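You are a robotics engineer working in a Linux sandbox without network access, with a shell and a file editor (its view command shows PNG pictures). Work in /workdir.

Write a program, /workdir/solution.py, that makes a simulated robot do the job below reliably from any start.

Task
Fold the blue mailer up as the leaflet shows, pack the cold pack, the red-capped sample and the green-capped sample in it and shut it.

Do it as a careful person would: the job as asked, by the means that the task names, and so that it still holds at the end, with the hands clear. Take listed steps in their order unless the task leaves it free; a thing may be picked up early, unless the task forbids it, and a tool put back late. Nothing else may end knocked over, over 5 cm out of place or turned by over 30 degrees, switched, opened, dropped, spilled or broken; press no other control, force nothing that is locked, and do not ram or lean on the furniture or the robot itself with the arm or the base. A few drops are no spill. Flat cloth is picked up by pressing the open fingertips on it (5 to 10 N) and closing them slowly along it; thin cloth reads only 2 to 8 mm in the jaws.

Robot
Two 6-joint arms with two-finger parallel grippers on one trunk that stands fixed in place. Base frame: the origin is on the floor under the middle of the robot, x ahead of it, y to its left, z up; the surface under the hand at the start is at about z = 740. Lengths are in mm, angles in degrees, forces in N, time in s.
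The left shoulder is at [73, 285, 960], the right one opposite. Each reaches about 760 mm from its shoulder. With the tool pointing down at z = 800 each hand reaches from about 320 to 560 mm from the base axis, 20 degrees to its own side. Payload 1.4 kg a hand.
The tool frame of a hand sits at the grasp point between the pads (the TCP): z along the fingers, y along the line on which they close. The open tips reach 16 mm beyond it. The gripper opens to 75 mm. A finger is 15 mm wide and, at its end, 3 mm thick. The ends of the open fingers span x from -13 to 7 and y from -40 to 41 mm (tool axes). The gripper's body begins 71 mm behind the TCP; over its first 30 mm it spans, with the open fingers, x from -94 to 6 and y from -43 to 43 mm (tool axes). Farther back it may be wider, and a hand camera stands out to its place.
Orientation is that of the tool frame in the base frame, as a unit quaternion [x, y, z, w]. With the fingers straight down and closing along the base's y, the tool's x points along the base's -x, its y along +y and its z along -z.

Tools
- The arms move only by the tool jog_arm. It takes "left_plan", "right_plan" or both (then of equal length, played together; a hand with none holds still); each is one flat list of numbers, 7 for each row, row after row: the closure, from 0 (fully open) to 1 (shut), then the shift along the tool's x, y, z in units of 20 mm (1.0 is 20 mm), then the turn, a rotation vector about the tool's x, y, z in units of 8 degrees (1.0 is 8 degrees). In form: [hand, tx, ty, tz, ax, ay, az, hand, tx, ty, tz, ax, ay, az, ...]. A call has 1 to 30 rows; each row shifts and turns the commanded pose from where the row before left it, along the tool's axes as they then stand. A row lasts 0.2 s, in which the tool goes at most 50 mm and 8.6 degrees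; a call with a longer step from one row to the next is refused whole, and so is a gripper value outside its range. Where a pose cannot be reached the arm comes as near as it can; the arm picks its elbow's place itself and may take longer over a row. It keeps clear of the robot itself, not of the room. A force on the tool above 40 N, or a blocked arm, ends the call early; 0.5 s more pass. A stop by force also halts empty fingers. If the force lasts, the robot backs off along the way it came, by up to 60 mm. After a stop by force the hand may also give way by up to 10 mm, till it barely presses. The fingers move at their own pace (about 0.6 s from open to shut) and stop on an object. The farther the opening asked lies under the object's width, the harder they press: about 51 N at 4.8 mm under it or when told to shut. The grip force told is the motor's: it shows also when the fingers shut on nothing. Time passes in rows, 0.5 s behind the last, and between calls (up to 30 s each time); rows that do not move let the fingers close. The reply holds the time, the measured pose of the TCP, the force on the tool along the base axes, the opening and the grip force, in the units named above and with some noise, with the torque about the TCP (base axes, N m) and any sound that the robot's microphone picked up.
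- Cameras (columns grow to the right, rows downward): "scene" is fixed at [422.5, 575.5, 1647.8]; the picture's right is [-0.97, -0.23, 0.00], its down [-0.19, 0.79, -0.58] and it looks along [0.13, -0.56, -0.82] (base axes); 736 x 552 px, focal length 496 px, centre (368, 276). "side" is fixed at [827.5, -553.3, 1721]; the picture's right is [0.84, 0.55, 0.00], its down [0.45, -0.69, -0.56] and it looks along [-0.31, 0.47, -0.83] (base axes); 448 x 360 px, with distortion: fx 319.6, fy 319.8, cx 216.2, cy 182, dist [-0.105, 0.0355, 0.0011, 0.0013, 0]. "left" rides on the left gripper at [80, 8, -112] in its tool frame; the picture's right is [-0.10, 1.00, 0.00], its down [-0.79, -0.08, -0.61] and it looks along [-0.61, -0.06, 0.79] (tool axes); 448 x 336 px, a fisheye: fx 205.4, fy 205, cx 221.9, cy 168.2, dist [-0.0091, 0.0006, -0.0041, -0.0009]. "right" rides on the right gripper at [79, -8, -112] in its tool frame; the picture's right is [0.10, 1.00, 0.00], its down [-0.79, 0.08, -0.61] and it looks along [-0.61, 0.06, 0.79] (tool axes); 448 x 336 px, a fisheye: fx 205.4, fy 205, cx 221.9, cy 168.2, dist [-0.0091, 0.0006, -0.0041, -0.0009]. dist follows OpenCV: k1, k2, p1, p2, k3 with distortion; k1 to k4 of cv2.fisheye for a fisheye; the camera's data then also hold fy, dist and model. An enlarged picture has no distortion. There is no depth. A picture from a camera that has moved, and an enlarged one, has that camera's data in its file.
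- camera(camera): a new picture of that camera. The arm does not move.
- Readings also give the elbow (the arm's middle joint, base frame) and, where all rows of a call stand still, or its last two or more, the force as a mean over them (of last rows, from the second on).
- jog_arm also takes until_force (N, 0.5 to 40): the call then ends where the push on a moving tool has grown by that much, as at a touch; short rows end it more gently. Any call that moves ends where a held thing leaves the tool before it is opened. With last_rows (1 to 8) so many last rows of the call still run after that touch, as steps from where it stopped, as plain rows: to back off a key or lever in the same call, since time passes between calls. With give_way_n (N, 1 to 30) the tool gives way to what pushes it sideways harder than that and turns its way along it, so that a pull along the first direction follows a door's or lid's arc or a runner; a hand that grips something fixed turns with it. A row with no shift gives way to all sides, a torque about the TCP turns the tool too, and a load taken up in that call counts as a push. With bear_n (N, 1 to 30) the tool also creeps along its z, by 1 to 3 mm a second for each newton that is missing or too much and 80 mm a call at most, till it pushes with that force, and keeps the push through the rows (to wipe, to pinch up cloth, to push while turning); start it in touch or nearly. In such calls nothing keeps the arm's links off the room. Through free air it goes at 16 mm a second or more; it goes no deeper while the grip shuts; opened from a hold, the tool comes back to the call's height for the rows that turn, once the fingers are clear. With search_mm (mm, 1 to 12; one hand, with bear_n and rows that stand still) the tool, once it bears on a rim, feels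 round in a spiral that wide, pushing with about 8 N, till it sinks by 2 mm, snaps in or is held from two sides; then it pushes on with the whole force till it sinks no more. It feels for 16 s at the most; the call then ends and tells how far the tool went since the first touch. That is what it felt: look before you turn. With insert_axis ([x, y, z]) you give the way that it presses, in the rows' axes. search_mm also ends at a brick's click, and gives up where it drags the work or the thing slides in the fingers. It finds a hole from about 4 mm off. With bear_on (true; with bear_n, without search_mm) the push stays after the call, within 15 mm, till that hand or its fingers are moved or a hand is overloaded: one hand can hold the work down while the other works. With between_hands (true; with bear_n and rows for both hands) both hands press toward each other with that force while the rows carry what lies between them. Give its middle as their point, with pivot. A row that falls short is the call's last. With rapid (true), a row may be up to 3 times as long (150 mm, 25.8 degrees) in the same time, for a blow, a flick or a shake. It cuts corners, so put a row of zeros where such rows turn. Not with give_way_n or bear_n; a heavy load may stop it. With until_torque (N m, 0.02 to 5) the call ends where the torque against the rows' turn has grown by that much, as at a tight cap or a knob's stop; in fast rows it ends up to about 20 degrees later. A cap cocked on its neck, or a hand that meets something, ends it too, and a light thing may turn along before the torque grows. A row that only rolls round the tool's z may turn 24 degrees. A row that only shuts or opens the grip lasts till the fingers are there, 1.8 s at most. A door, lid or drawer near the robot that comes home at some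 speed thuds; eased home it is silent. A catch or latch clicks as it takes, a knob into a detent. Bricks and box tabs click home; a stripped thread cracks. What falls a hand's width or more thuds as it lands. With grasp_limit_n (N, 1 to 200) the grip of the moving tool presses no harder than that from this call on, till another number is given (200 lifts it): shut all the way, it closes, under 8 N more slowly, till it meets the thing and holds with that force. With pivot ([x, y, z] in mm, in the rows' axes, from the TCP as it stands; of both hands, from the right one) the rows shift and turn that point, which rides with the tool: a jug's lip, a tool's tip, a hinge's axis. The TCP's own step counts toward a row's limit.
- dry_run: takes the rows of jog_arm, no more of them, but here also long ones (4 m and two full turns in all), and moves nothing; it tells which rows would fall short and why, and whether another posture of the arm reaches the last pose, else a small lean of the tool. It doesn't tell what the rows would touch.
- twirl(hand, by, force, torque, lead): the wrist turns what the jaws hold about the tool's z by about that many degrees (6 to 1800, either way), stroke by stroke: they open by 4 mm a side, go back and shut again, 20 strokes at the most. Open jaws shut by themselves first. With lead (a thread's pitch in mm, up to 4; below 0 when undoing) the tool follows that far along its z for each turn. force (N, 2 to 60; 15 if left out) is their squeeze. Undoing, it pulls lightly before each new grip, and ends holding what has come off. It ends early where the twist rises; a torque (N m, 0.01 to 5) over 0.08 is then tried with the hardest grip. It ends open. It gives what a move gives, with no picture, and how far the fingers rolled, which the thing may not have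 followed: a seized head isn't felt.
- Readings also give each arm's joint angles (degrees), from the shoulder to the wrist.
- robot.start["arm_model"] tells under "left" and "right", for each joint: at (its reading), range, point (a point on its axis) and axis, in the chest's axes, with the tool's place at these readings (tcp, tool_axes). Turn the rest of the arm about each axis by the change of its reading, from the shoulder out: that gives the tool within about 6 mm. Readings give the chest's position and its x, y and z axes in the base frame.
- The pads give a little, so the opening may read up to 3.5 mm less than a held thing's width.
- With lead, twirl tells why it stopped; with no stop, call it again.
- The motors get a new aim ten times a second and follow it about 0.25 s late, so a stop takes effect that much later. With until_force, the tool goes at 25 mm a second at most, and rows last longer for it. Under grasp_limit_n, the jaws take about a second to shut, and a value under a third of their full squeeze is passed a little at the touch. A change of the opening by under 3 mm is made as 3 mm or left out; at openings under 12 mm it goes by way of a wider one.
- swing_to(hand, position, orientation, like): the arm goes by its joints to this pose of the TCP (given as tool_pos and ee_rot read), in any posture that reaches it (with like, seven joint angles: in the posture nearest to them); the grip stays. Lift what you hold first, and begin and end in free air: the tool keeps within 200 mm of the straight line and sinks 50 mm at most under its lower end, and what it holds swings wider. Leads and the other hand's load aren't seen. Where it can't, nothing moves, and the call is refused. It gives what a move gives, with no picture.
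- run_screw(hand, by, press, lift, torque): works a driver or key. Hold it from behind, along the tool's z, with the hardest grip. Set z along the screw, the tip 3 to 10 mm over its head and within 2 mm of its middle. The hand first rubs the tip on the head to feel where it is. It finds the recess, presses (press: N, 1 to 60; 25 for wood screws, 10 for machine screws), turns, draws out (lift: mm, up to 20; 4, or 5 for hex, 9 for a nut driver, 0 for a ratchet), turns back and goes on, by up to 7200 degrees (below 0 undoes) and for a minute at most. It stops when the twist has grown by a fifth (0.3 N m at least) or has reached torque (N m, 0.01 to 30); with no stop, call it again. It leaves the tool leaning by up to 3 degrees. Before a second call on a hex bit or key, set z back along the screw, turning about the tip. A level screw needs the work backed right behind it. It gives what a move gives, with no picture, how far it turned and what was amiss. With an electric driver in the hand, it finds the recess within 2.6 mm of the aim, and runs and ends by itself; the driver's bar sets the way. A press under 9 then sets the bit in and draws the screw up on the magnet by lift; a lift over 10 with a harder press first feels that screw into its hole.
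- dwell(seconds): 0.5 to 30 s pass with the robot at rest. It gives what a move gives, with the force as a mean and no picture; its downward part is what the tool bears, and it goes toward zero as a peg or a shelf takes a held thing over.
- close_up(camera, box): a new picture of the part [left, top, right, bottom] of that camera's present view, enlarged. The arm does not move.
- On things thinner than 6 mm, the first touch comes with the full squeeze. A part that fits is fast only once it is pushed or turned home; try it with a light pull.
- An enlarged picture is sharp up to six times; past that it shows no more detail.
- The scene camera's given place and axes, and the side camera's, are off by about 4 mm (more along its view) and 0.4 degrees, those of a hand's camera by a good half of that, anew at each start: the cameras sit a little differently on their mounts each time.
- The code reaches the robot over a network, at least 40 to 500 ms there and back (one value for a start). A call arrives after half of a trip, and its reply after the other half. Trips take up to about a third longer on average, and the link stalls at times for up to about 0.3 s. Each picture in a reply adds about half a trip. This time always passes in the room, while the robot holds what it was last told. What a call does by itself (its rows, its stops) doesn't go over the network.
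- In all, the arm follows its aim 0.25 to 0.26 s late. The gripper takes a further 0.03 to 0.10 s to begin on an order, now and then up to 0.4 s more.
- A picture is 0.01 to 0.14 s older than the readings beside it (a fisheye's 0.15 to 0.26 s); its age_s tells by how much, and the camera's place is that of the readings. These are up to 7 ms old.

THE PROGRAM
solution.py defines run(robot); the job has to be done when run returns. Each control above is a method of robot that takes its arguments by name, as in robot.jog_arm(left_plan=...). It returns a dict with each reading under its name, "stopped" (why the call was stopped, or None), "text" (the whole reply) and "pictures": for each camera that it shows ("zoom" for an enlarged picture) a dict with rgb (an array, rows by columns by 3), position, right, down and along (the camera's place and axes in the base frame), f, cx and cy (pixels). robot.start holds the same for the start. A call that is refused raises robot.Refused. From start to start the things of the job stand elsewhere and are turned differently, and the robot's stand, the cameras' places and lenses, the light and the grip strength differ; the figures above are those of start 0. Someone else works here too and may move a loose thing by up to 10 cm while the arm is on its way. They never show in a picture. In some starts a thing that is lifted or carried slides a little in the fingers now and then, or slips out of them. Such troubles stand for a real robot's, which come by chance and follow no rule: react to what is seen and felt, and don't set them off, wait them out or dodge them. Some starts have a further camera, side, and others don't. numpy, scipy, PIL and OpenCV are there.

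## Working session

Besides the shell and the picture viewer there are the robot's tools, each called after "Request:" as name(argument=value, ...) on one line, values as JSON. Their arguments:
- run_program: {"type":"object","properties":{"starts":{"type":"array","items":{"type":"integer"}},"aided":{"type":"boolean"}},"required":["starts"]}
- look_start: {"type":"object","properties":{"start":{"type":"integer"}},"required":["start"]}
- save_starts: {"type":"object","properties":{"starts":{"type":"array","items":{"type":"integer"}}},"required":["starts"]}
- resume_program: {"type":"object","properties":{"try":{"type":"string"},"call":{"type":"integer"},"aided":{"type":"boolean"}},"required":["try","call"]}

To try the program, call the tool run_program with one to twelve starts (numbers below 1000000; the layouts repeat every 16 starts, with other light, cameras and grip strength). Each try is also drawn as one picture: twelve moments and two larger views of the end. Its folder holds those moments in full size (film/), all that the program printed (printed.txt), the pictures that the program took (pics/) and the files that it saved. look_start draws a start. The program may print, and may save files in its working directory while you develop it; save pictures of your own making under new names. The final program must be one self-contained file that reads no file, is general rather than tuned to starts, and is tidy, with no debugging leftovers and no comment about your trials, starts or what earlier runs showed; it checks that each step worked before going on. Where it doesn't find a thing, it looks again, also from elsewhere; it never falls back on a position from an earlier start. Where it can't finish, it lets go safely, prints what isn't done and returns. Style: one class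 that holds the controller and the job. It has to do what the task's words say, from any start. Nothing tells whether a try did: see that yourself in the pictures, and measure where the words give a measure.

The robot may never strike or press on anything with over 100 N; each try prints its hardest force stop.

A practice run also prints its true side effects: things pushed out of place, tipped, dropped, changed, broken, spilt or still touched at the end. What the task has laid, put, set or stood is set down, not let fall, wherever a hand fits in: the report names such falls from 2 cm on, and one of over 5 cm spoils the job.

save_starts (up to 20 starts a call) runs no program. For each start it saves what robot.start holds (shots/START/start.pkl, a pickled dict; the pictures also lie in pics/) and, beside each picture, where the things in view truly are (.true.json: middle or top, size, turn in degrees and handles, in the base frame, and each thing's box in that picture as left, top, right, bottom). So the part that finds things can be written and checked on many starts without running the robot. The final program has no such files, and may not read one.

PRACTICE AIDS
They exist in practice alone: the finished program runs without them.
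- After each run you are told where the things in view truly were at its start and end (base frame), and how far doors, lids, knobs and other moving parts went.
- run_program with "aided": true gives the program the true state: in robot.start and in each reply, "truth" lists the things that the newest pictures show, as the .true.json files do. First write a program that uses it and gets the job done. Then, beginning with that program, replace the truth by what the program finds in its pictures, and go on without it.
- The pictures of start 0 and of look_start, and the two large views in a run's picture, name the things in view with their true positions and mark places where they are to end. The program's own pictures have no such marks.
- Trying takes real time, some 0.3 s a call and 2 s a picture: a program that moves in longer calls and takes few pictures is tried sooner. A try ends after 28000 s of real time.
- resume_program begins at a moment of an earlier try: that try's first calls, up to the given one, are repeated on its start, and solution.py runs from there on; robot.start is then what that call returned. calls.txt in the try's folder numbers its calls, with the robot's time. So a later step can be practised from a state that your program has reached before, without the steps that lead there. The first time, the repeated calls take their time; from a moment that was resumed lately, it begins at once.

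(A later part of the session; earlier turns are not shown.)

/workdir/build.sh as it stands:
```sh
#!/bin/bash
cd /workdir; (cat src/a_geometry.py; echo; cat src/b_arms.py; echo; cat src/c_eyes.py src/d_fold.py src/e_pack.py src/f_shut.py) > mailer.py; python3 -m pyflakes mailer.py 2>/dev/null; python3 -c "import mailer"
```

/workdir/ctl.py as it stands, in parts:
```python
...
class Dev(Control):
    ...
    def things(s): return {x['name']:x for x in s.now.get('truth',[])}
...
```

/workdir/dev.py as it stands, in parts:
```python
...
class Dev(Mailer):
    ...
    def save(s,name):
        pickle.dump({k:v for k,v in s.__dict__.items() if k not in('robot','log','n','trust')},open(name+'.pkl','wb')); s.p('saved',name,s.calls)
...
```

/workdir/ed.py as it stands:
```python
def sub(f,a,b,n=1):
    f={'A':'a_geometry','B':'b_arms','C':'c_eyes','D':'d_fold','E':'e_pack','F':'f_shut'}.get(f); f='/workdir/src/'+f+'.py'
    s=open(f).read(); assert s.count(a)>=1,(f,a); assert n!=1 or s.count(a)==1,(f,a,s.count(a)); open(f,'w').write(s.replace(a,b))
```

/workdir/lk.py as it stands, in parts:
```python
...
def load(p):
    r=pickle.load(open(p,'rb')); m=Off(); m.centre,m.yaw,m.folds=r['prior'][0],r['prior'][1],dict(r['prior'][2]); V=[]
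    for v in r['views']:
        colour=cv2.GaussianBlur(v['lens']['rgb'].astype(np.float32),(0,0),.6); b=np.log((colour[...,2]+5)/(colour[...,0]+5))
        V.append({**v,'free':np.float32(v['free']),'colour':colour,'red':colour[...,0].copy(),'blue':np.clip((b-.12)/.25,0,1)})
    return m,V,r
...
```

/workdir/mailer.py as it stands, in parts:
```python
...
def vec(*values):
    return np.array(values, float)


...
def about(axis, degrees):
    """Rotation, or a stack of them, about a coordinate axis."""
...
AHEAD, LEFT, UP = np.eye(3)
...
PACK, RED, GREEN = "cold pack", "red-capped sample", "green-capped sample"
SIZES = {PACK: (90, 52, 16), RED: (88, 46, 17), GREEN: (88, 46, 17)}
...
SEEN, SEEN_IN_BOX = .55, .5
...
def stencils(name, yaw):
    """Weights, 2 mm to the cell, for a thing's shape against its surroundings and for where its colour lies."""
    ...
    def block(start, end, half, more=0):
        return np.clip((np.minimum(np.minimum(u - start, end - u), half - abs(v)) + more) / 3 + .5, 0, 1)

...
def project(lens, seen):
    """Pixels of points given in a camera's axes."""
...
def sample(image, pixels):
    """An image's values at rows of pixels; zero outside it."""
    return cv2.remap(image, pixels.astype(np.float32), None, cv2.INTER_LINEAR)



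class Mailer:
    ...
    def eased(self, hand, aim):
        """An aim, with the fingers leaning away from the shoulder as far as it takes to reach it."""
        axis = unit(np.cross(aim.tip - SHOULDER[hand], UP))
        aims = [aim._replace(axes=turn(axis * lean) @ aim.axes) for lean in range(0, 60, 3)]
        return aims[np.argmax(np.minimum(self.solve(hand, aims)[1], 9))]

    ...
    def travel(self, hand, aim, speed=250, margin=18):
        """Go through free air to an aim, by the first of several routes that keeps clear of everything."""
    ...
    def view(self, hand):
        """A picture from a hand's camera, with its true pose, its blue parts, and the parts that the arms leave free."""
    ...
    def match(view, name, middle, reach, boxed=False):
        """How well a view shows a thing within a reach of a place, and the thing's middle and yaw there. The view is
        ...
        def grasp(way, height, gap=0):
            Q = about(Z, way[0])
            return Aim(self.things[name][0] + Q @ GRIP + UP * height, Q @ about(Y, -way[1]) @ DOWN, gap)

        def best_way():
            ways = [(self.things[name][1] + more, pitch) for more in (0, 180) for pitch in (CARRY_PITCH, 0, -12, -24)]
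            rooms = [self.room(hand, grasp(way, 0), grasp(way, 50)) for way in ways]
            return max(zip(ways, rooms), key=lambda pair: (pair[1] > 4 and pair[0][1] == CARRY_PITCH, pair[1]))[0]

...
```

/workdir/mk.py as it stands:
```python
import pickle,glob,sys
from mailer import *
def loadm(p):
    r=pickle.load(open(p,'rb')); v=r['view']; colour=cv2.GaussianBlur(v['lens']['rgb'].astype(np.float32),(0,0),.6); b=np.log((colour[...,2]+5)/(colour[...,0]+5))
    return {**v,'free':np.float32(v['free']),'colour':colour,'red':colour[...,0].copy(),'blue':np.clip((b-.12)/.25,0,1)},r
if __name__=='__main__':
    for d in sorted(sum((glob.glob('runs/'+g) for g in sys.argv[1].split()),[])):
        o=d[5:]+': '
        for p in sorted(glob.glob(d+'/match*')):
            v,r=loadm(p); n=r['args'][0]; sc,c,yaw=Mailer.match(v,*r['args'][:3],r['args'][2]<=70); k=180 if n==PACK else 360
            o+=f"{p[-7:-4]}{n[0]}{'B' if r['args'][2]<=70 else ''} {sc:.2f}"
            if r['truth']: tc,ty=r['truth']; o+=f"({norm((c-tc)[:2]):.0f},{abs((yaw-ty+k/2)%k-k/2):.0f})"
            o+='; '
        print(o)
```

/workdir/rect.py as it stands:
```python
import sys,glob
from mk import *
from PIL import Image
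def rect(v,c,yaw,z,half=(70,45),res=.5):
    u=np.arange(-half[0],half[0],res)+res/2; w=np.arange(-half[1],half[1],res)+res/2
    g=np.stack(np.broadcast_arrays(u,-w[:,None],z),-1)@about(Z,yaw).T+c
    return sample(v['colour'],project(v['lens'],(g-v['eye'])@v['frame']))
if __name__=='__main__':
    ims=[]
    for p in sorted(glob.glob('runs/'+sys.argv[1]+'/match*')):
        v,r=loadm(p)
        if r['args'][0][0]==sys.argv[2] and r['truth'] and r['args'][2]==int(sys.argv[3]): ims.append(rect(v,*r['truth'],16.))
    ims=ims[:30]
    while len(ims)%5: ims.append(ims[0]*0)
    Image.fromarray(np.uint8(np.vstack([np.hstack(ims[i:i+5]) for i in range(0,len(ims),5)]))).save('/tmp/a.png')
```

View /tmp/a.png

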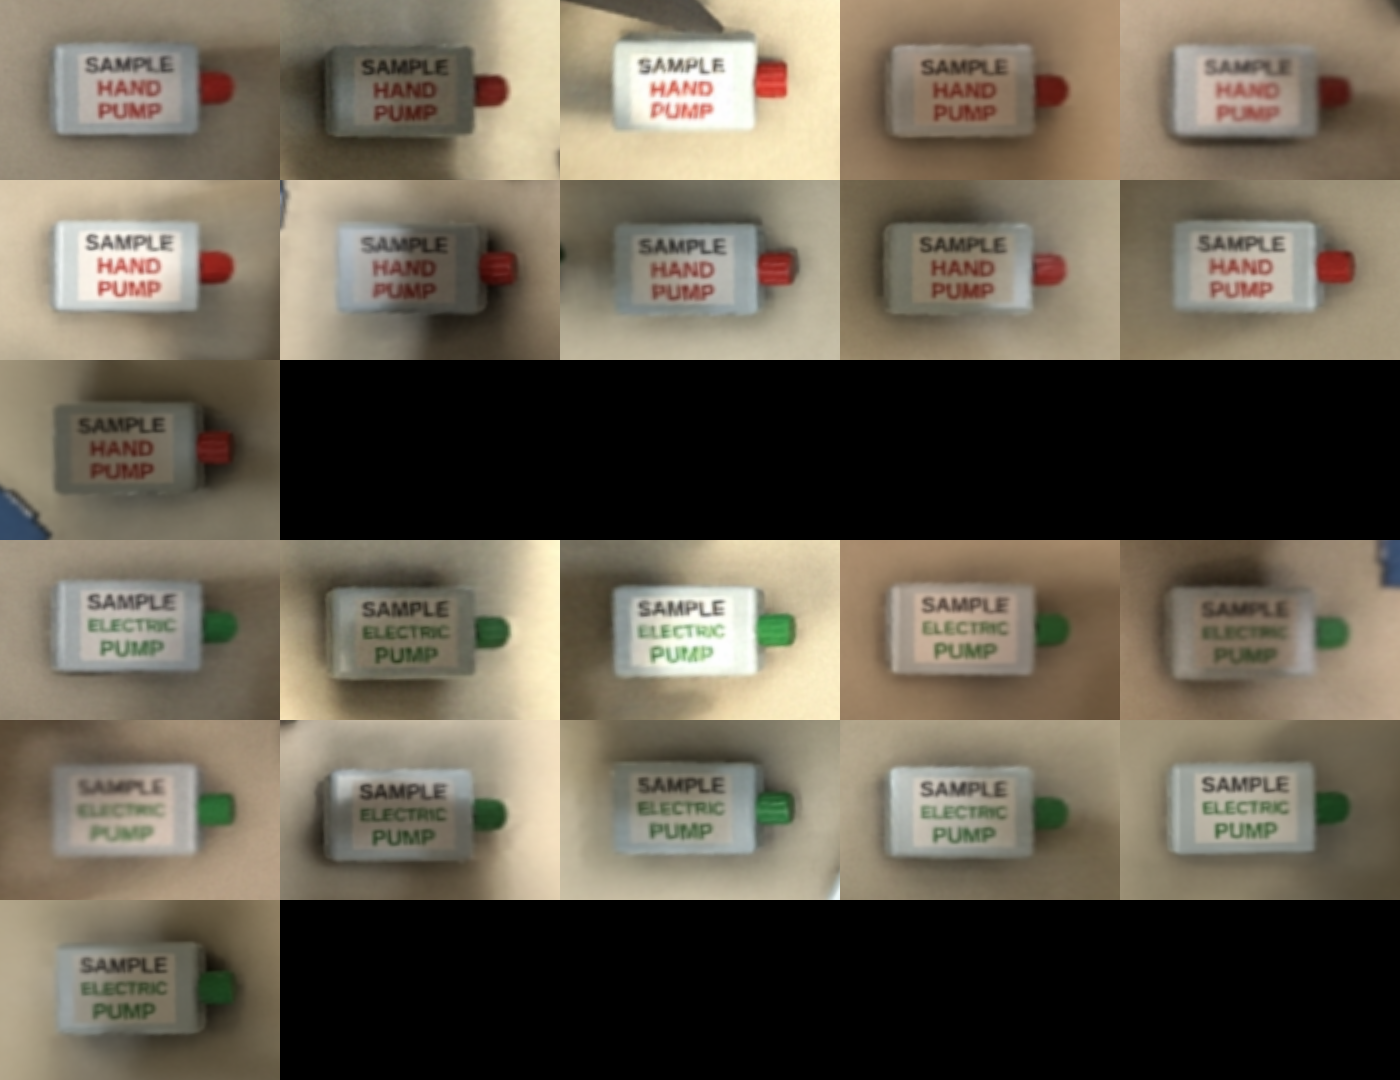

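```bash
cd /workdir; cat > avg.py <<'E'
from rect import *
out=[]
for k in 'crg':
    ims=[]
    for p in sorted(glob.glob('runs/100_*/match*')):
        v,r=loadm(p)
        if r['args'][0][0]==k and r['truth'] and r['args'][2]==110: ims.append(rect(v,*r['truth'],16. if k=='c' else 17.,res=.25))
    g=lambda im:(lambda a:np.float32(a-cv2.GaussianBlur(a,(0,0),12)))(np.log(im.mean(2)+5))
    ref=g(ims[0]); sh=[]
    for im in ims:
        res=cv2.matchTemplate(g(im),ref[90:270,130:400],cv2.TM_CCOEFF_NORMED); _,_,_,(x,y)=cv2.minMaxLoc(res); sh.append((x-130,y-90))
    sh=np.array(sh,float); sh-=sh.mean(0); print(k,sh.std(0)/4)
    m=np.mean([cv2.warpAffine(im/im.mean(),np.float32([[1,0,-s[0]],[0,1,-s[1]]]),im.shape[1::-1],borderMode=cv2.BORDER_REPLICATE) for im,s in zip(ims,sh)],0)
    m=np.clip(m*150,0,255); 
    for x in range(0,560,40): m[:8,x]=0; m[-8:,x]=0
    for y in range(20,360,40): m[y,:8]=0; m[y,-8:]=0
    out.append(m)
    d=g(m)[85:275]; 
    lum=np.log(m.mean(2)); dark=cv2.morphologyEx(np.float32(lum),cv2.MORPH_CLOSE,np.ones((31,31)))-lum
    a,b=(130,430) if k=='c' else (150,360)
    rows=dark[:,a:b].mean(1)>.5*dark[90:270,a:b].mean(1).max()*.6; rows[:85 if k=='c' else 100]=0; rows[275 if k=='c' else 260:]=0
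    e=np.flatnonzero(np.diff(rows.astype(int)))+1
    for y0,y1 in e.reshape(-1,2):
        pr=dark[y0:y1,a:b].max(0); x=np.flatnonzero(pr>.5*pr.max())+a; print('  v',(180-y0)/4,(180-y1)/4,'u',(x[0]-280)/4,(x[-1]+1-280)/4)
Image.fromarray(np.uint8(np.hstack(out))).save('/tmp/a.png')
E
python3 avg.py
```

```text
c [1.36953459 0.74372374]
  v 21.25 4.25 u -33.25 33.0
  v -5.0 -21.5 u -31.75 31.75
r [1.11988045 0.79382951]
  v 16.0 8.25 u -28.5 11.5
  v 4.0 -2.75 u -23.0 7.5
  v -7.0 -13.75 u -22.75 7.5
g [1.14722086 1.35603944]
  v 15.25 7.5 u -28.75 11.25
  v 3.0 -3.25 u -29.0 12.5
  v -7.75 -14.75 u -23.0 7.5/workdir/avg.py:19: RuntimeWarning: divide by zero encountered in log
  lum=np.log(m.mean(2)); dark=cv2.morphologyEx(np.float32(lum),cv2.MORPH_CLOSE,np.ones((31,31)))-lum
```

View /tmp/a.png

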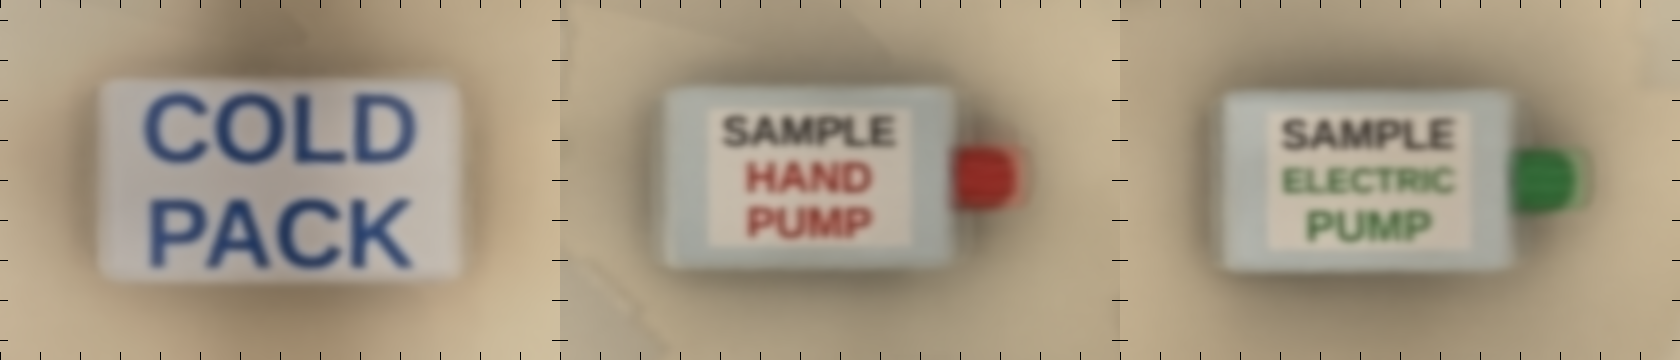

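```bash
cd /workdir; cat > mk2.py <<'E'
import sys,glob,pickle
from mk import *
from multiprocessing import Pool
LABELS = {PACK: (("COLD", 0, 13, 68, 17.5), ("PACK", 0, -13.3, 66, 17)),
          RED: (("SAMPLE", -8, 11.3, 43, 8), ("HAND", -8, 0, 31, 8), ("PUMP", -8, -11.3, 31, 8)),
          GREEN: (("SAMPLE", -8, 11.3, 43, 8), ("ELECTRIC", -8, 0, 43, 6.5), ("PUMP", -8, -11.3, 31, 8))}
@lru_cache(None)
def lettering(name):
    sheet = np.zeros((241, 241), np.float32)
    for word, u, v, length, height in LABELS[name]:
        letters = cv2.putText(np.zeros((120, 700), np.uint8), word, (20, 100), cv2.FONT_HERSHEY_SIMPLEX, 3, 1, TH)
        left, top, wide, high = cv2.boundingRect(letters)
        size, corner = (round(2 * length), round(2 * height)), (round(120.5 + 2 * u - length), round(120.5 + 2 * v - height))
        sheet[corner[1]:corner[1] + size[1], corner[0]:corner[0] + size[0]] = cv2.resize(np.float32(letters[top:top + high, left:left + wide])[::-1], size, interpolation=cv2.INTER_AREA)
    return cv2.GaussianBlur(sheet, (0, 0), BL)
TH,BL=12,2.2
@lru_cache(None)
def st2(name,yaw):
    u, v = np.tensordot(about(Z, -yaw)[:2, :2], np.mgrid[-60:61:2, -60:61:2][::-1], 1)
    L=sample(lettering(name),np.stack([u,v],-1)*2+120)
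    a=np.float32((abs(u)<39)&(abs(v)<24)) if name==PACK else np.float32((abs(u+8)<27)&(abs(v)<18))
    L=(L-(L*a).sum()/a.sum())*a
    return L/norm(L),a
def maps(view,name,middle,reach,boxed):
        steps = np.arange(-reach - 60, reach + 61, 2.)
        grid = np.concatenate(np.stack(np.broadcast_arrays(steps, steps[:, None], vec(5, 11, 17)[:, None, None]), -1)) + middle
        pixels = project(view["lens"], (grid - view["eye"]) @ view["frame"])
        free, light = sample(view["free"], pixels), np.log(sample(view["colour"], pixels) + 5)
        bare = (free > .9) & (sample(view["blue"], pixels) < .1)
        if bare.sum() < 1500: return None
        red, green, blue = (light - np.median(light[bare], 0)).transpose(2, 0, 1)
        card = np.float32((blue - red > .5) & (blue - green > .15) & (red < -.3))
        usable = free * (1 - cv2.morphologyEx(card, cv2.MORPH_OPEN, np.ones((4, 4) if name == PACK else (1, 1))))
        odd = np.min(np.split(np.clip(np.maximum(blue - red, abs(green - red) * 1.3) / .2, boxed, 1) * usable, 3), 0)
        ink = {PACK: blue - (red + green) / 2 - .2, RED: red - green - .08, GREEN: green - np.maximum(red, blue - .2) - .08}[name]
        ink = np.min(np.split(np.clip(ink / .2, 0, 1) * usable, 3)[2 if name == PACK else 1:], 0)
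        lum=np.split((red+green)/2,3)[2]; k=7 if name==PACK else 5
        dark=(cv2.morphologyEx(lum,cv2.MORPH_CLOSE,np.ones((k,k)))-lum)*np.split(free,3)[2]
        dark=np.minimum(dark,CL)
        out=[]
        for yaw in range(0,360,4):
            shape, mark = stencils(name, yaw); L,a=st2(name,yaw); c=lambda i,t:cv2.matchTemplate(i,t,cv2.TM_CCORR)
            out.append((np.maximum(c(odd,shape),0),np.clip(c(ink,mark)/.55,0,1),c(dark,L)/np.sqrt(np.maximum(c(dark**2,a)-c(dark,a)**2/a.sum(),0)+a.sum()*.03**2)))
        return steps[30:-30],np.array(out).transpose(1,0,2,3)
CL=.6
def one(job):
    p,name=job; v,r=loadm(p); n0,mid,reach=r['args'][:3]; boxed=reach<=70
    m=maps(v,name,mid,reach,boxed)
    if m is None: return None
    steps,(S,I,P)=m; P=np.maximum(P,0); res={'p':p,'name':name,'own':name==n0,'boxed':boxed}
    near=np.zeros(S.shape,bool); far=~near; t=r['truth'] if name==n0 else None
    if t:
        d=np.hypot(mid[0]+steps-t[0][0],(mid[1]+steps-t[0][1])[:,None]); k=180 if name==PACK else 360; dy=abs((np.arange(0,360,4)-t[1]+k/2)%k-k/2)[:,None,None]
        near=(d<7)&(dy<7); far=(d>14)|(dy>16)
    for key,F in (('old',np.sqrt(S*np.sqrt(I))),('P',P),('PI',P*I**.25),('mix',np.maximum(np.sqrt(S),P)*I**.25),('avg',(np.sqrt(S)+P)/2*I**.25),('rms',np.sqrt(S+P**2)*I**.25),('r2',np.sqrt(.6*S+P**2)*I**.25)):
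        res[key]=(F[near].max() if near.any() else np.nan,F[far].max())
    return res
if __name__=='__main__':
    cv2.setNumThreads(1); jobs=[]
    for p in sorted(glob.glob('runs/089*/match*')+glob.glob('runs/09*/match*')+glob.glob('runs/1*/match*')):
        n=pickle.load(open(p,'rb'))['args'][0]; jobs+=[(p,n)]+[(p,x) for x in ([RED,GREEN] if n==PACK else [PACK])]
    R=[r for r in Pool(8).map(one,jobs) if r]; pickle.dump(R,open('/tmp/R.pkl','wb'))
E
nproc; time python3 mk2.py; cat > mk3.py <<'E'
import pickle,numpy as np
np.set_printoptions(precision=2,suppress=True,linewidth=200)
R=pickle.load(open('/tmp/R.pkl','rb'))
for boxed in (False,True):
  for name in sorted({r['name'] for r in R}):
    print(name,boxed)
    for key in [k for k in R[0] if k not in('p','name','own','boxed')]:
        o=[r for r in R if r['name']==name and r['own'] and r['boxed']==boxed and r[key][0]==r[key][0]]; t=np.array([r[key] for r in o]); ab=np.array([r[key][1] for r in R if r['name']==name and not r['own'] and r['boxed']==boxed])
        print(f'  {key:4}',len(t),'true low',np.sort(t[:,0])[:7],'med %.2f'%np.median(t[:,0]),'margin',np.sort(t[:,0]-t[:,1])[:4],'absent',np.sort(ab)[-4:])
E
python3 mk3.py
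```

```text
2
cold pack False
  old  104 true low [0.31 0.43 0.43 0.5  0.57 0.57 0.59] med 0.74 margin [0.02 0.02 0.03 0.04] absent [0.55 0.66 0.85 0.89]
  P    104 true low [0.16 0.45 0.46 0.58 0.59 0.62 0.65] med 0.81 margin [-0.16  0.13  0.22  0.22] absent [0.38 0.39 0.71 0.74]
  PI   104 true low [0.13 0.24 0.32 0.34 0.39 0.4  0.5 ] med 0.71 margin [-0.11  0.1   0.12  0.15] absent [0.2  0.2  0.71 0.74]
  mix  104 true low [0.32 0.43 0.5  0.57 0.59 0.6  0.63] med 0.76 margin [0.02 0.05 0.05 0.05] absent [0.55 0.66 0.85 0.89]
  avg  104 true low [0.31 0.34 0.35 0.44 0.49 0.5  0.56] med 0.72 margin [0.   0.11 0.12 0.12] absent [0.31 0.34 0.77 0.77]
  rms  104 true low [0.44 0.49 0.59 0.63 0.72 0.72 0.79] med 1.02 margin [0.02 0.12 0.15 0.16] absent [0.55 0.66 1.09 1.09]
  r2   104 true low [0.39 0.41 0.46 0.55 0.6  0.61 0.69] med 0.91 margin [0.02 0.12 0.14 0.16] absent [0.42 0.51 0.95 0.96]
green-capped sample False
  old  105 true low [0.   0.   0.3  0.48 0.53 0.55 0.58] med 0.81 margin [-0.43 -0.43 -0.32 -0.09] absent [0.55 0.56 0.57 0.57]
  P    105 true low [0.03 0.22 0.26 0.26 0.52 0.55 0.57] med 0.85 margin [-0.62 -0.57 -0.52 -0.35] absent [0.45 0.46 0.46 0.46]
  PI   105 true low [0.   0.   0.02 0.22 0.23 0.26 0.52] med 0.85 margin [-0.65 -0.34 -0.16 -0.15] absent [0.24 0.25 0.26 0.26]
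  mix  105 true low [0.   0.   0.3  0.53 0.55 0.67 0.68] med 0.85 margin [-0.43 -0.43 -0.32 -0.2 ] absent [0.55 0.56 0.57 0.57]
  avg  105 true low [0.   0.   0.15 0.35 0.37 0.44 0.6 ] med 0.82 margin [-0.38 -0.32 -0.29 -0.28] absent [0.29 0.3  0.34 0.36]
  rms  105 true low [0.   0.   0.3  0.56 0.58 0.7  0.85] med 1.16 margin [-0.46 -0.45 -0.45 -0.38] absent [0.55 0.56 0.57 0.57]
  r2   105 true low [0.   0.   0.23 0.45 0.47 0.56 0.73] med 1.05 margin [-0.49 -0.36 -0.36 -0.34] absent [0.43 0.44 0.44 0.45]
red-capped sample False
  old  113 true low [0.01 0.46 0.52 0.54 0.55 0.55 0.55] med 0.78 margin [-0.44 -0.04 -0.01  0.01] absent [0.64 0.64 0.65 0.72]
  P    113 true low [0.76 0.78 0.79 0.8  0.81 0.81 0.81] med 0.86 margin [0.03 0.03 0.03 0.04] absent [0.48 0.48 0.49 0.5 ]
  PI   113 true low [0.   0.51 0.54 0.6  0.7  0.76 0.78] med 0.86 margin [-0.16  0.25  0.27  0.31] absent [0.35 0.36 0.37 0.37]
  mix  113 true low [0.01 0.51 0.54 0.6  0.7  0.77 0.78] med 0.86 margin [-0.44  0.07  0.07  0.09] absent [0.64 0.64 0.65 0.72]
  avg  113 true low [0.   0.48 0.53 0.56 0.66 0.67 0.67] med 0.81 margin [-0.22  0.14  0.17  0.17] absent [0.41 0.43 0.44 0.46]
  rms  113 true low [0.01 0.67 0.74 0.79 0.94 0.96 0.97] med 1.15 margin [-0.43  0.19  0.21  0.23] absent [0.64 0.64 0.66 0.72]
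  r2   113 true low [0.01 0.61 0.67 0.72 0.86 0.88 0.9 ] med 1.04 margin [-0.34  0.21  0.23  0.25] absent [0.51 0.53 0.53 0.57]
cold pack True
  old  18 true low [0.67 0.67 0.7  0.71 0.72 0.72 0.72] med 0.77 margin [0.08 0.08 0.09 0.09] absent [0.91 0.91 0.92 0.94]
  P    18 true low [0.48 0.48 0.52 0.53 0.54 0.55 0.56] med 0.58 margin [0.15 0.15 0.17 0.19] absent [0.9  0.91 0.92 0.93]
  PI   18 true low [0.37 0.37 0.38 0.38 0.39 0.4  0.41] med 0.46 margin [0.09 0.12 0.13 0.13] absent [0.84 0.84 0.84 0.87]
  mix  18 true low [0.67 0.67 0.7  0.71 0.72 0.72 0.72] med 0.77 margin [0.08 0.08 0.09 0.09] absent [0.91 0.91 0.92 0.94]
  avg  18 true low [0.48 0.5  0.52 0.53 0.53 0.54 0.55] med 0.57 margin [0.11 0.15 0.15 0.15] absent [0.83 0.83 0.83 0.86]
  rms  18 true low [0.69 0.72 0.76 0.77 0.79 0.79 0.8 ] med 0.84 margin [0.11 0.12 0.14 0.15] absent [1.17 1.18 1.18 1.22]
  r2   18 true low [0.58 0.61 0.64 0.64 0.65 0.66 0.67] med 0.70 margin [0.12 0.14 0.15 0.15] absent [1.05 1.05 1.06 1.08]
green-capped sample True
  old  17 true low [0.79 0.83 0.84 0.84 0.85 0.85 0.85] med 0.86 margin [0.09 0.1  0.1  0.1 ] absent [0.22 0.23 0.23 0.24]
  P    17 true low [0.77 0.81 0.83 0.83 0.84 0.85 0.86] med 0.86 margin [-0.01  0.02  0.04  0.04] absent [0.4  0.41 0.42 0.43]
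  PI   17 true low [0.77 0.81 0.83 0.83 0.84 0.85 0.86] med 0.86 margin [0.49 0.49 0.52 0.52] absent [0.08 0.08 0.11 0.12]
  mix  17 true low [0.79 0.84 0.85 0.86 0.86 0.86 0.87] med 0.87 margin [0.09 0.1  0.1  0.1 ] absent [0.22 0.23 0.23 0.24]
  avg  17 true low [0.78 0.84 0.84 0.84 0.84 0.84 0.84] med 0.85 margin [0.35 0.36 0.36 0.37] absent [0.13 0.14 0.16 0.17]
  rms  17 true low [1.1  1.18 1.18 1.19 1.19 1.19 1.19] med 1.21 margin [0.4  0.42 0.43 0.44] absent [0.22 0.23 0.24 0.26]
  r2   17 true low [0.98 1.06 1.06 1.06 1.06 1.07 1.07] med 1.09 margin [0.42 0.46 0.47 0.47] absent [0.17 0.19 0.19 0.21]
red-capped sample True
  old  17 true low [0.92 0.93 0.93 0.93 0.93 0.93 0.94] med 0.94 margin [0.14 0.14 0.14 0.15] absent [0.32 0.32 0.34 0.34]
  P    17 true low [0.79 0.81 0.83 0.83 0.84 0.84 0.85] med 0.87 margin [0.16 0.2  0.21 0.22] absent [0.44 0.44 0.44 0.46]
  PI   17 true low [0.79 0.81 0.83 0.83 0.84 0.84 0.85] med 0.87 margin [0.42 0.42 0.46 0.47] absent [0.12 0.14 0.15 0.15]
  mix  17 true low [0.92 0.93 0.93 0.93 0.93 0.93 0.94] med 0.94 margin [0.14 0.14 0.14 0.15] absent [0.32 0.32 0.34 0.34]
  avg  17 true low [0.84 0.86 0.87 0.87 0.88 0.89 0.89] med 0.90 margin [0.3  0.32 0.33 0.35] absent [0.2  0.2  0.21 0.22]
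  rms  17 true low [1.2  1.22 1.23 1.23 1.24 1.26 1.26] med 1.27 margin [0.39 0.4  0.42 0.44] absent [0.33 0.33 0.34 0.35]
  r2   17 true low [1.05 1.08 1.08 1.08 1.1  1.11 1.11] med 1.13 margin [0.38 0.41 0.43 0.45] absent [0.26 0.27 0.27 0.27]
real	2m17.977s
user	4m11.583s
sys	0m16.582s
```

```bash
cd /workdir; cat > show.py <<'E'
import pickle,sys,numpy as np
from mk import *
from PIL import Image,ImageDraw
def show(ps,cols=4,w=372):
    W=Image.new('RGB',(w*cols,w*3//4*((len(ps)+cols-1)//cols)))
    for i,p in enumerate(ps):
        v,r=loadm(p); im=Image.fromarray(np.uint8(v['lens']['rgb']*(.6+.4*v['free'][...,None]))); d=ImageDraw.Draw(im)
        if r['truth']:
            c,y=r['truth']; L,Wd,H=SIZES[r['args'][0]]; q=vec([-L/2,-Wd/2,H],[L/2,-Wd/2,H],[L/2,Wd/2,H],[-L/2,Wd/2,H])@about(Z,y).T+c+UP*3*(r['args'][2]<=70)
            d.polygon([tuple(x) for x in project(v['lens'],(q-v['eye'])@v['frame'])],outline=(255,0,255))
        d.text((3,3),p[5:]+' '+r['args'][0][:3],fill=(255,255,0)); W.paste(im.resize((w,w*3//4)),((i%cols)*w,(i//cols)*(w*3//4)))
    W.save('/tmp/a.png')
E
python3 - <<'E'
from show import *
R=pickle.load(open('/tmp/R.pkl','rb')); o=[r for r in R if r['own'] and r['P'][0]==r['P'][0]]
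a=sorted([r for r in o if not r['boxed']],key=lambda r:r['PI'][0])[:14]+sorted([r for r in o if r['boxed']],key=lambda r:r['PI'][0])[:2]
for r in a: print(r['p'][5:],r['name'][:3],*[f"{k} {r[k][0]:.2f}/{r[k][1]:.2f}" for k in('old','P','PI')])
show([r['p'] for r in a])
E
```

```text
089_start0/match062.pkl gre old 0.00/0.43 P 0.55/0.81 PI 0.00/0.17
095_start0/match062.pkl gre old 0.00/0.43 P 0.57/0.81 PI 0.00/0.15
100_start218/match068.pkl red old 0.01/0.44 P 0.88/0.74 PI 0.00/0.16
097_start20/match399.pkl gre old 0.30/0.62 P 0.03/0.38 PI 0.02/0.35
100_start209/match060.pkl col old 0.57/0.56 P 0.16/0.32 PI 0.13/0.23
089_start0/match064.pkl gre old 0.53/0.52 P 0.22/0.79 PI 0.22/0.33
089_start0/match401.pkl gre old 0.68/0.77 P 0.26/0.87 PI 0.23/0.87
100_start209/match058.pkl col old 0.43/0.38 P 0.46/0.24 PI 0.24/0.12
095_start0/match064.pkl gre old 0.55/0.55 P 0.26/0.78 PI 0.26/0.31
100_start117/match062.pkl col old 0.31/0.27 P 0.65/0.29 PI 0.32/0.12
100_start210/match056.pkl col old 0.64/0.55 P 0.45/0.33 PI 0.34/0.24
100_start209/match062.pkl col old 0.50/0.45 P 0.59/0.37 PI 0.39/0.25
094_start8/match345.pkl col old 0.60/0.50 P 0.62/0.33 PI 0.40/0.18
100_start210/match060.pkl col old 0.68/0.59 P 0.58/0.27 PI 0.50/0.20
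094_start8/match365.pkl col old 0.67/0.59 P 0.52/0.32 PI 0.37/0.24
097_start15/match343.pkl col old 0.67/0.58 P 0.55/0.39 PI 0.37/0.28
```

View /tmp/a.png

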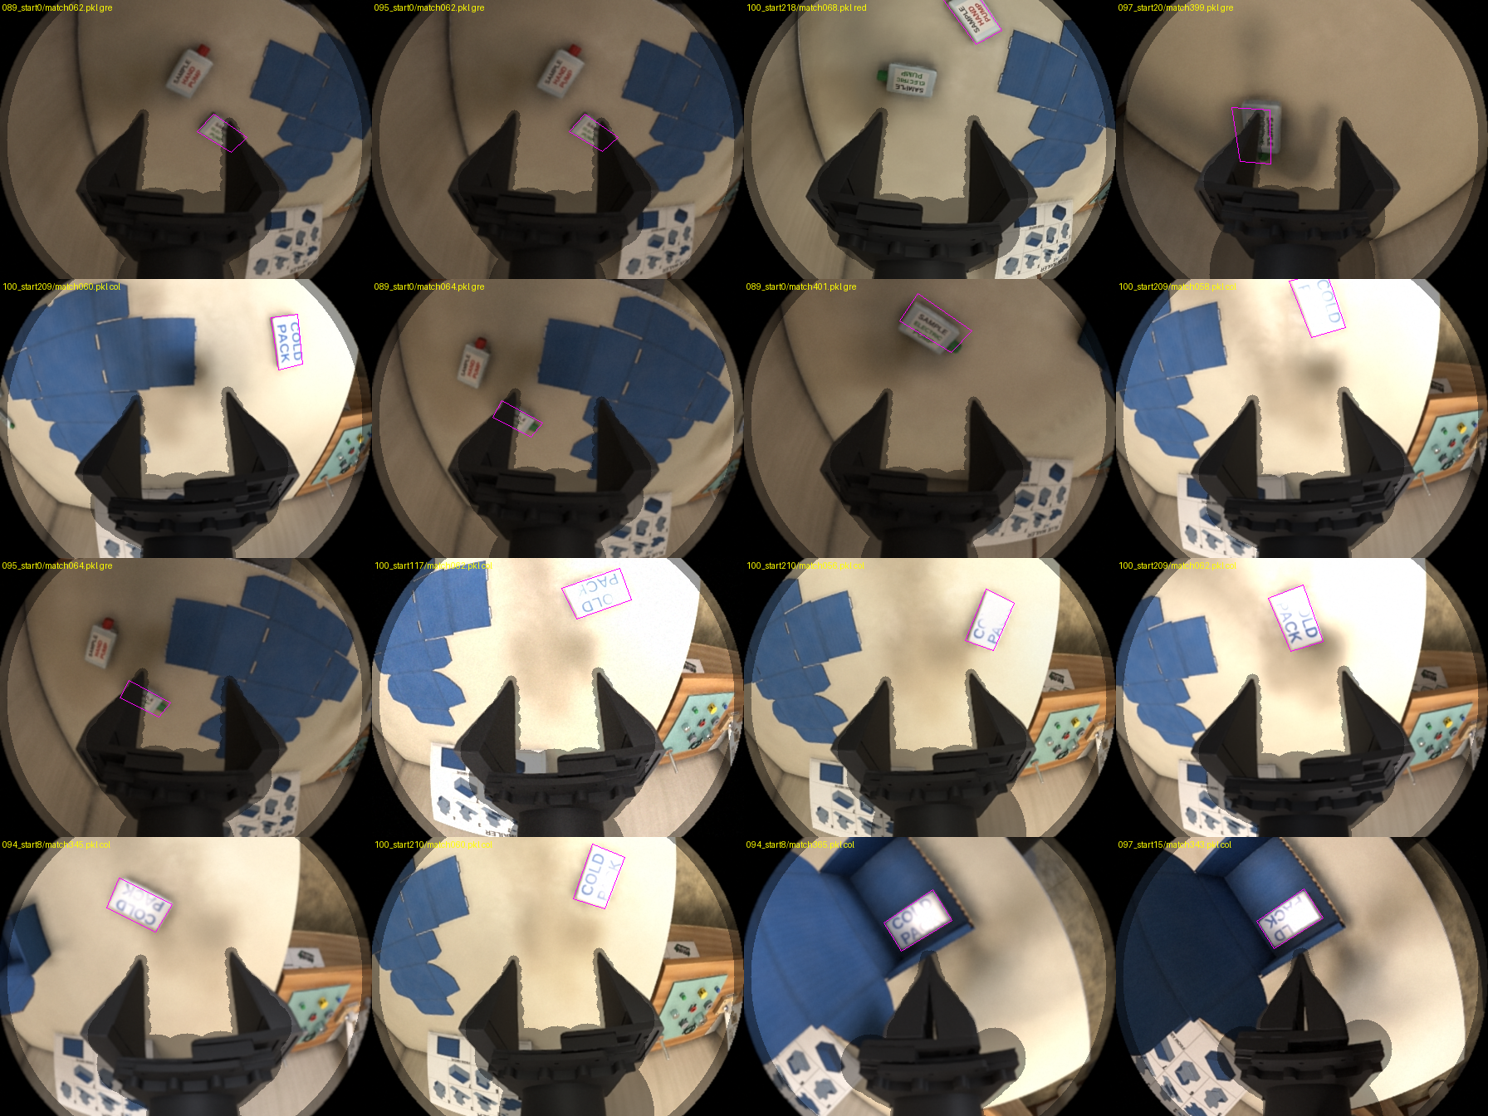

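```bash
cd /workdir; python3 - <<'E'
from rect import *
from mk2 import *
v,r=loadm('runs/100_start209/match060.pkl'); print(r['args'],r['truth'],r['got'])
a=rect(v,*r['truth'],16.,half=(60.25,60.25)); L=lettering(PACK)[::-1]*255
ims=[a,np.dstack([L]*3),np.dstack([lettering(GREEN)[::-1]*255]*3)]
Image.fromarray(np.uint8(np.hstack(ims))).save('/tmp/a.png')
st,(S,I,P)=maps(v,PACK,r['args'][1],170,False); i=np.unravel_index(P.argmax(),P.shape); print(P.max(),i[0]*4,r['args'][1][:2]+st[[i[2],i[1]]])
E
```

```text
('cold pack', array([336.75415326, 330.02029141, 740.        ]), 170) (array([336.03130359, 503.37212044, 740.        ]), np.float64(14.296973443270055)) (0.5744481086730957, array([336.75415326, 500.02029141, 740.        ]), 8)
0.3182158 284 [350.75415326 498.02029141]
```

View /tmp/a.png

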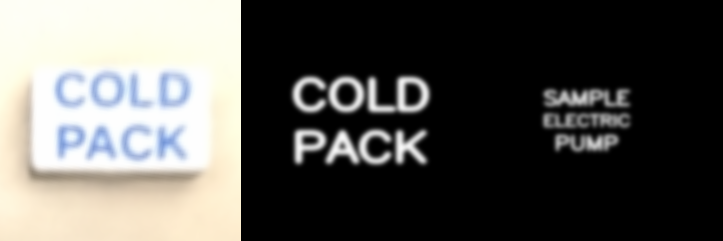

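```bash
cd /workdir; cat ed.py | head -20; python3 - <<'E'
from ed import sub
sub('A','''SEEN, SEEN_IN_BOX = .55, .5
''','''SEEN = .58
# The words on their labels: middle, length and height.
LABELS = {PACK: (("COLD", 0, 13, 68, 17.5), ("PACK", 0, -13.3, 66, 17)),
          RED: (("SAMPLE", -8, 11.3, 43, 8), ("HAND", -8, 0, 31, 8), ("PUMP", -8, -11.3, 31, 8)),
          GREEN: (("SAMPLE", -8, 11.3, 43, 8), ("ELECTRIC", -8, 0, 43, 6.5), ("PUMP", -8, -11.3, 31, 8))}
''')
sub('A','''@lru_cache(None)
def stencils(name, yaw):
    """Weights, 2 mm to the cell, for a thing's shape against its surroundings and for where its colour lies."""
''','''@lru_cache(None)
def lettering(name):
    """A thing's label as a picture, two cells to the millimetre."""
    sheet = np.zeros((241, 241), np.float32)
    for word, u, v, length, height in LABELS[name]:
        letters = cv2.putText(np.zeros((120, 700), np.uint8), word, (20, 100), cv2.FONT_HERSHEY_SIMPLEX, 3, 1, 12)
        left, top, wide, high = cv2.boundingRect(letters)
        letters = cv2.resize(np.float32(letters[top:top + high, left:left + wide])[::-1], (round(2 * length), round(2 * height)),
                             interpolation=cv2.INTER_AREA)
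        left, top = round(120.5 + 2 * u - length), round(120.5 + 2 * v - height)
        sheet[top:top + len(letters), left:left + len(letters.T)] = letters
    return cv2.GaussianBlur(sheet, (0, 0), 2.2)


@lru_cache(None)
def stencils(name, yaw):
    """Weights, 2 mm to the cell, for a thing's shape against its surroundings, its colour, its label and its lettering."""
''')
sub('A','''    return np.float32(shape / shape.sum() - .8 * (wider - shape) / (wider - shape).sum()), np.float32(mark / mark.sum())
''','''    label = block(-39, 39, 24) if name == PACK else block(-35, 19, 18)
    letters = sample(lettering(name), np.stack([u, v], -1) * 2 + 120)
    letters = (letters - np.average(letters, weights=label)) * label
    return np.float32([shape / shape.sum() - .8 * (wider - shape) / (wider - shape).sum(), mark / mark.sum(),
                       label / label.sum(), letters / norm(letters) / np.sqrt(label.sum())])
''')
sub('E','''        """How well a view shows a thing within a reach of a place, and the thing's middle and yaw there. The view is
        mapped at three heights, since the thing's outline holds at all of them."""''','''        """How well a view shows a thing's shape, colour and lettering within a reach of a place, and the thing's middle
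        and yaw there. The view is mapped at three heights, since the thing's outline holds at all of them."""''')
sub('E','''
        def placed(yaw):
            shape, mark = stencils(name, yaw)
            scores = np.sqrt(np.maximum(cv2.matchTemplate(odd, shape, cv2.TM_CCORR), 0)
                             * np.sqrt(np.clip(cv2.matchTemplate(ink, mark, cv2.TM_CCORR) / .55, 0, 1)))
            _, score''','''        top = np.split((red + green) / 2, 3)[2]
        dark = np.minimum(cv2.morphologyEx(top, cv2.MORPH_BLACKHAT, np.ones((7, 7) if name == PACK else (5, 5))), .6) * np.split(free, 3)[2]

        def placed(yaw):
            shape, mark, label, letters = stencils(name, yaw)
            outline, colour, mean, square, words = (np.maximum(cv2.matchTemplate(image, weights, cv2.TM_CCORR), 0) for image, weights in (
                (odd, shape), (ink, mark), (dark, label), (dark ** 2, label), (dark, letters)))
            colour, legible = np.sqrt(np.minimum(colour / .55, 1)), words ** 2 / (square - mean ** 2 + .001)
            scores = np.sqrt(.6 * outline * colour + legible * (1 if name == PACK else colour))
            _, score''')
sub('E','''        yaw = max(map(placed, range(0, 360, 12)), key=itemgetter(0))[2]
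        return max(map(placed, range(yaw - 10, yaw + 11, 2)), key=itemgetter(0))''','''        yaw = max(map(placed, range(0, 360, 6)), key=itemgetter(0))[2]
        return max(map(placed, range(yaw - 5, yaw + 6)), key=itemgetter(0))''')
sub('E','''        for _ in range(3):
            heading, pitch = best_way()
            self.travel(hand, self.eased(hand, grasp((heading, min(pitch, 0)), 50, 75)))
            score, centre, yaw = self.match(self.view(hand), name, self.things[name][0], 110)
            if score < SEEN:
                return
            moved, self.things[name] = norm(centre - self.things[name][0]), (centre, yaw)
            if moved < 12:
                break
''','''        for lean, height in ((0, 50), (0, 80), (-12, 60), (0, 50)):
            heading, pitch = best_way()
            self.travel(hand, self.eased(hand, grasp((heading, min(pitch, lean)), height, 75)))
            known = self.things[name][0]
            score, *place = self.match(self.view(hand), name, known, 110)
            if score > SEEN:
                self.things[name] = place
                if norm(place[0] - known) < 12:
                    break
        else:
            return
''')
sub('E','SEEN_IN_BOX','SEEN')
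E
./build.sh; time python3 mk.py '089_* 09[3-7]_* 100_*' | sed 's/[0-9][0-9][0-9]\([crg]\)/\1/g; s/ 0\././g; s/; / /g'
```

```text
def sub(f,a,b,n=1):
    f={'A':'a_geometry','B':'b_arms','C':'c_eyes','D':'d_fold','E':'e_pack','F':'f_shut'}.get(f); f='/workdir/src/'+f+'.py'
    s=open(f).read(); assert s.count(a)>=1,(f,a); assert n!=1 or s.count(a)==1,(f,a,s.count(a)); open(f,'w').write(s.replace(a,b))
089_start0: c.99(2,0) r 1.08(2,1) g.37(35,32) g.47(21,24) g 1.12(3,0) c 1.04(4,0) c 1.02(2,0) cB.99(1,0) r 1.03(2,1) r.99(2,1) rB 1.15(1,0) g 1.07(15,1) g.97(2,1) g.98(2,1) gB.27(217,130) g 1.15(6,0) g.99(1,2) gB 1.12(2,1) g 1.16(2,0) g.00(553,10) g.00(90,83) g.00(491,10) g.00(655,10) g 1.11(3,2) 
089_start10: c 1.06(1,0) r.68(1,2) r 1.08(1,0) g 1.06(2,0) c 1.07(1,0) c 1.13(1,0) cB 1.05(1,0) r 1.10(1,1) r 1.05(1,0) r 1.08(2,1) r 1.06(1,1) rB 1.17(1,1) g 1.04(2,1) g 1.04(3,0) gB 1.09(1,2) 
089_start2: c.97(1,1) r.62(2,1) r 1.08(2,1) g 1.07(1,2) c 1.06(1,1) c 1.11(4,0) c 1.11(2,0) c 1.09(2,0) c 1.05(2,0) cB 1.08(1,0) r 1.04(2,0) r.98(2,1) r 1.10(2,0) r.94(1,0) r.93(1,0) rB 1.16(2,0) g 1.12(1,1) g 1.02(1,2) gB 1.11(1,2) 
093_start1: 
094_start11: c 1.03(3,0) r 1.12(2,0) g.93(2,3) c 1.00(2,0) c.98(0,0) cB.75(2,2) r 1.08(2,0) r 1.02(1,2) rB 1.16(1,0) g 1.11(2,0) g 1.04(0,1) gB 1.11(1,1) 
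094_start7: c 1.00(5,0) r 1.06(3,1) g 1.11(2,0) c.99(5,0) c 1.07(2,0) cB.82(1,0) r 1.11(3,0) r 1.01(2,2) rB 1.17(0,1) g 1.07(2,1) g.97(0,2) gB 1.13(1,1) 
094_start8: c.99(2,0) r 1.05(2,1) g 1.06(2,3) c 1.05(2,0) c 1.12(2,0) cB.31(358,81) c.77(3,0) c 1.10(2,1) cB.71(1,0) c.06(249,20) c.05(262,8) c.28(49,64) c.07(377,19) c.29(589,13) c.06(470,48) 
094_start9: c 1.05(2,1) r 1.06(2,2) g.75(3,1) c 1.00(2,0) c 1.05(2,0) cB.79(1,0) r 1.05(2,2) r 1.07(1,1) rB 1.14(1,1) g 1.08(1,2) g 1.06(1,1) gB 1.14(1,3) 
095_start0: c 1.04(2,0) r 1.08(2,1) g.36(35,32) g.47(6,1) c 1.07(2,0) c 1.10(2,0) cB.82(1,2) r 1.09(3,0) r 1.06(3,0) rB 1.14(2,0) g 1.11(4,0) g 1.02(4,1) gB 1.15(3,1) 
095_start12: c.94(2,0) r 1.08(1,0) g 1.05(2,1) c 1.02(2,0) c 1.05(1,0) cB.76(2,0) r 1.08(1,1) r.99(1,0) r 1.05(0,1) r 1.04(0,1) rB 1.13(1,0) g 1.10(2,1) g 1.11(2,1) gB 1.09(2,2) 
095_start13: c 1.01(2,0) r 1.06(3,1) g 1.02(2,0) c 1.00(2,0) c 1.06(1,0) cB.73(2,2) r 1.08(3,1) r.98(1,1) rB 1.14(2,1) g 1.10(2,2) g 1.05(0,2) gB 1.09(2,1) 
095_start15: 
096_start15: 
097_start15: c 1.02(2,1) r 1.09(1,0) g 1.08(0,1) c.96(2,1) c 1.00(2,1) cB.71(0,1) r 1.07(1,2) r.98(1,0) rB 1.13(2,1) g 1.08(0,2) g 1.08(0,2) gB 1.10(1,3) 
097_start19: c 1.00(1,1) r 1.09(1,1) g 1.08(2,0) c 1.03(1,1) c 1.08(1,1) cB.88(1,1) r 1.09(3,1) r 1.10(1,1) rB 1.15(0,1) g 1.09(1,2) g 1.11(1,1) gB 1.08(2,1) 
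097_start20: c 1.07(2,0) r 1.09(2,0) g 1.05(1,1) c 1.09(2,0) c 1.13(2,0) cB.82(2,0) r 1.10(2,0) r 1.06(2,2) rB.22(257,65) rB.31(268,29) r 1.08(1,1) r 1.08(1,0) rB 1.10(1,1) g 1.15(3,1) g.66(12,1) g 1.10(3,0) g 1.08(3,1) gB 1.16(1,1) 
097_start26: c.98(1,0) r.73(2,3) g 1.06(2,1) c 1.02(1,0) c 1.10(1,0) cB.92(2,0) r 1.06(2,2) r 1.03(2,1) r 1.05(1,2) r 1.04(1,1) rB 1.10(2,3) g 1.07(2,1) g 1.07(3,0) gB 1.09(2,1) 
100_start117: c.90(2,0) c 1.00(2,0) c.71(2,1) c 1.05(2,0) c 1.00(3,0) c.96(1,0) r 1.06(1,1) r 1.10(4,1) r 1.09(2,1) r 1.03(4,1) r 1.04(1,1) g 1.06(3,1) g 1.08(4,1) g 1.08(5,2) g 1.07(3,1) g 1.06(3,1) 
100_start203: c.98(2,1) c.97(1,0) c 1.00(1,1) c 1.01(1,0) c 1.00(1,0) r 1.06(0,0) r 1.04(1,2) r 1.07(1,1) r.88(1,0) r.89(1,1) r 1.07(1,0) g.98(1,0) g 1.08(1,1) g 1.06(1,2) g.97(1,2) g.97(1,1) g 1.10(1,1) 
100_start204: c.95(1,0) c 1.05(1,0) c 1.01(1,1) c 1.02(1,0) c 1.02(1,0) r 1.07(1,1) r 1.09(1,1) r 1.10(1,1) r 1.08(1,0) r.98(1,1) g 1.09(0,1) g 1.15(1,0) g 1.14(1,0) g 1.10(1,1) g 1.11(1,1) 
100_start207: c 1.05(1,1) c 1.01(2,1) c.98(2,1) c.97(1,0) c.99(1,1) c 1.04(1,1) r 1.06(0,1) r 1.06(1,0) r 1.03(1,2) r 1.02(1,0) r 1.07(1,0) g 1.03(2,0) g 1.09(1,0) g 1.07(1,2) g 1.04(1,2) g.99(1,1) g 1.04(1,1) 
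100_start209: c.58(1,0) c.49(10,2) c.71(1,1) c.96(2,0) c.99(2,0) c 1.03(1,0) r 1.06(3,0) r 1.09(2,0) r 1.08(2,0) r.99(3,1) r 1.00(4,1) r 1.02(1,0) g 1.08(1,1) g 1.13(2,0) g 1.09(4,1) g 1.03(2,0) g 1.00(3,1) 
100_start210: c.68(3,1) c 1.02(2,1) c.78(2,1) c 1.04(2,1) c 1.06(1,1) r.99(0,1) r 1.07(2,1) r 1.00(2,3) r 1.06(1,1) r 1.00(1,2) g 1.11(1,1) g 1.05(2,2) g 1.06(1,2) g 1.00(1,1) g 1.05(1,0) 
100_start217: c.98(1,1) c.99(1,0) c.97(1,1) c 1.05(1,1) c 1.10(1,1) r 1.09(3,1) r 1.07(2,1) r 1.03(2,3) r 1.03(2,1) r 1.02(1,0) r 1.07(1,1) g.81(1,0) g 1.06(1,2) g.96(2,1) g 1.06(2,2) g 1.10(1,0) 
100_start218: c 1.04(1,1) c.99(1,1) c 1.08(2,0) c 1.07(1,0) c 1.02(1,0) r.34(35,8) r 1.10(1,0) r 1.09(1,0) r 1.06(1,1) r 1.08(1,1) r.98(1,1) g 1.05(2,1) g 1.06(1,2) g 1.01(2,2) g 1.06(1,0) g 1.10(1,0) g 1.06(1,1) 
real	0m48.182s
user	0m47.006s
sys	0m1.619s
```

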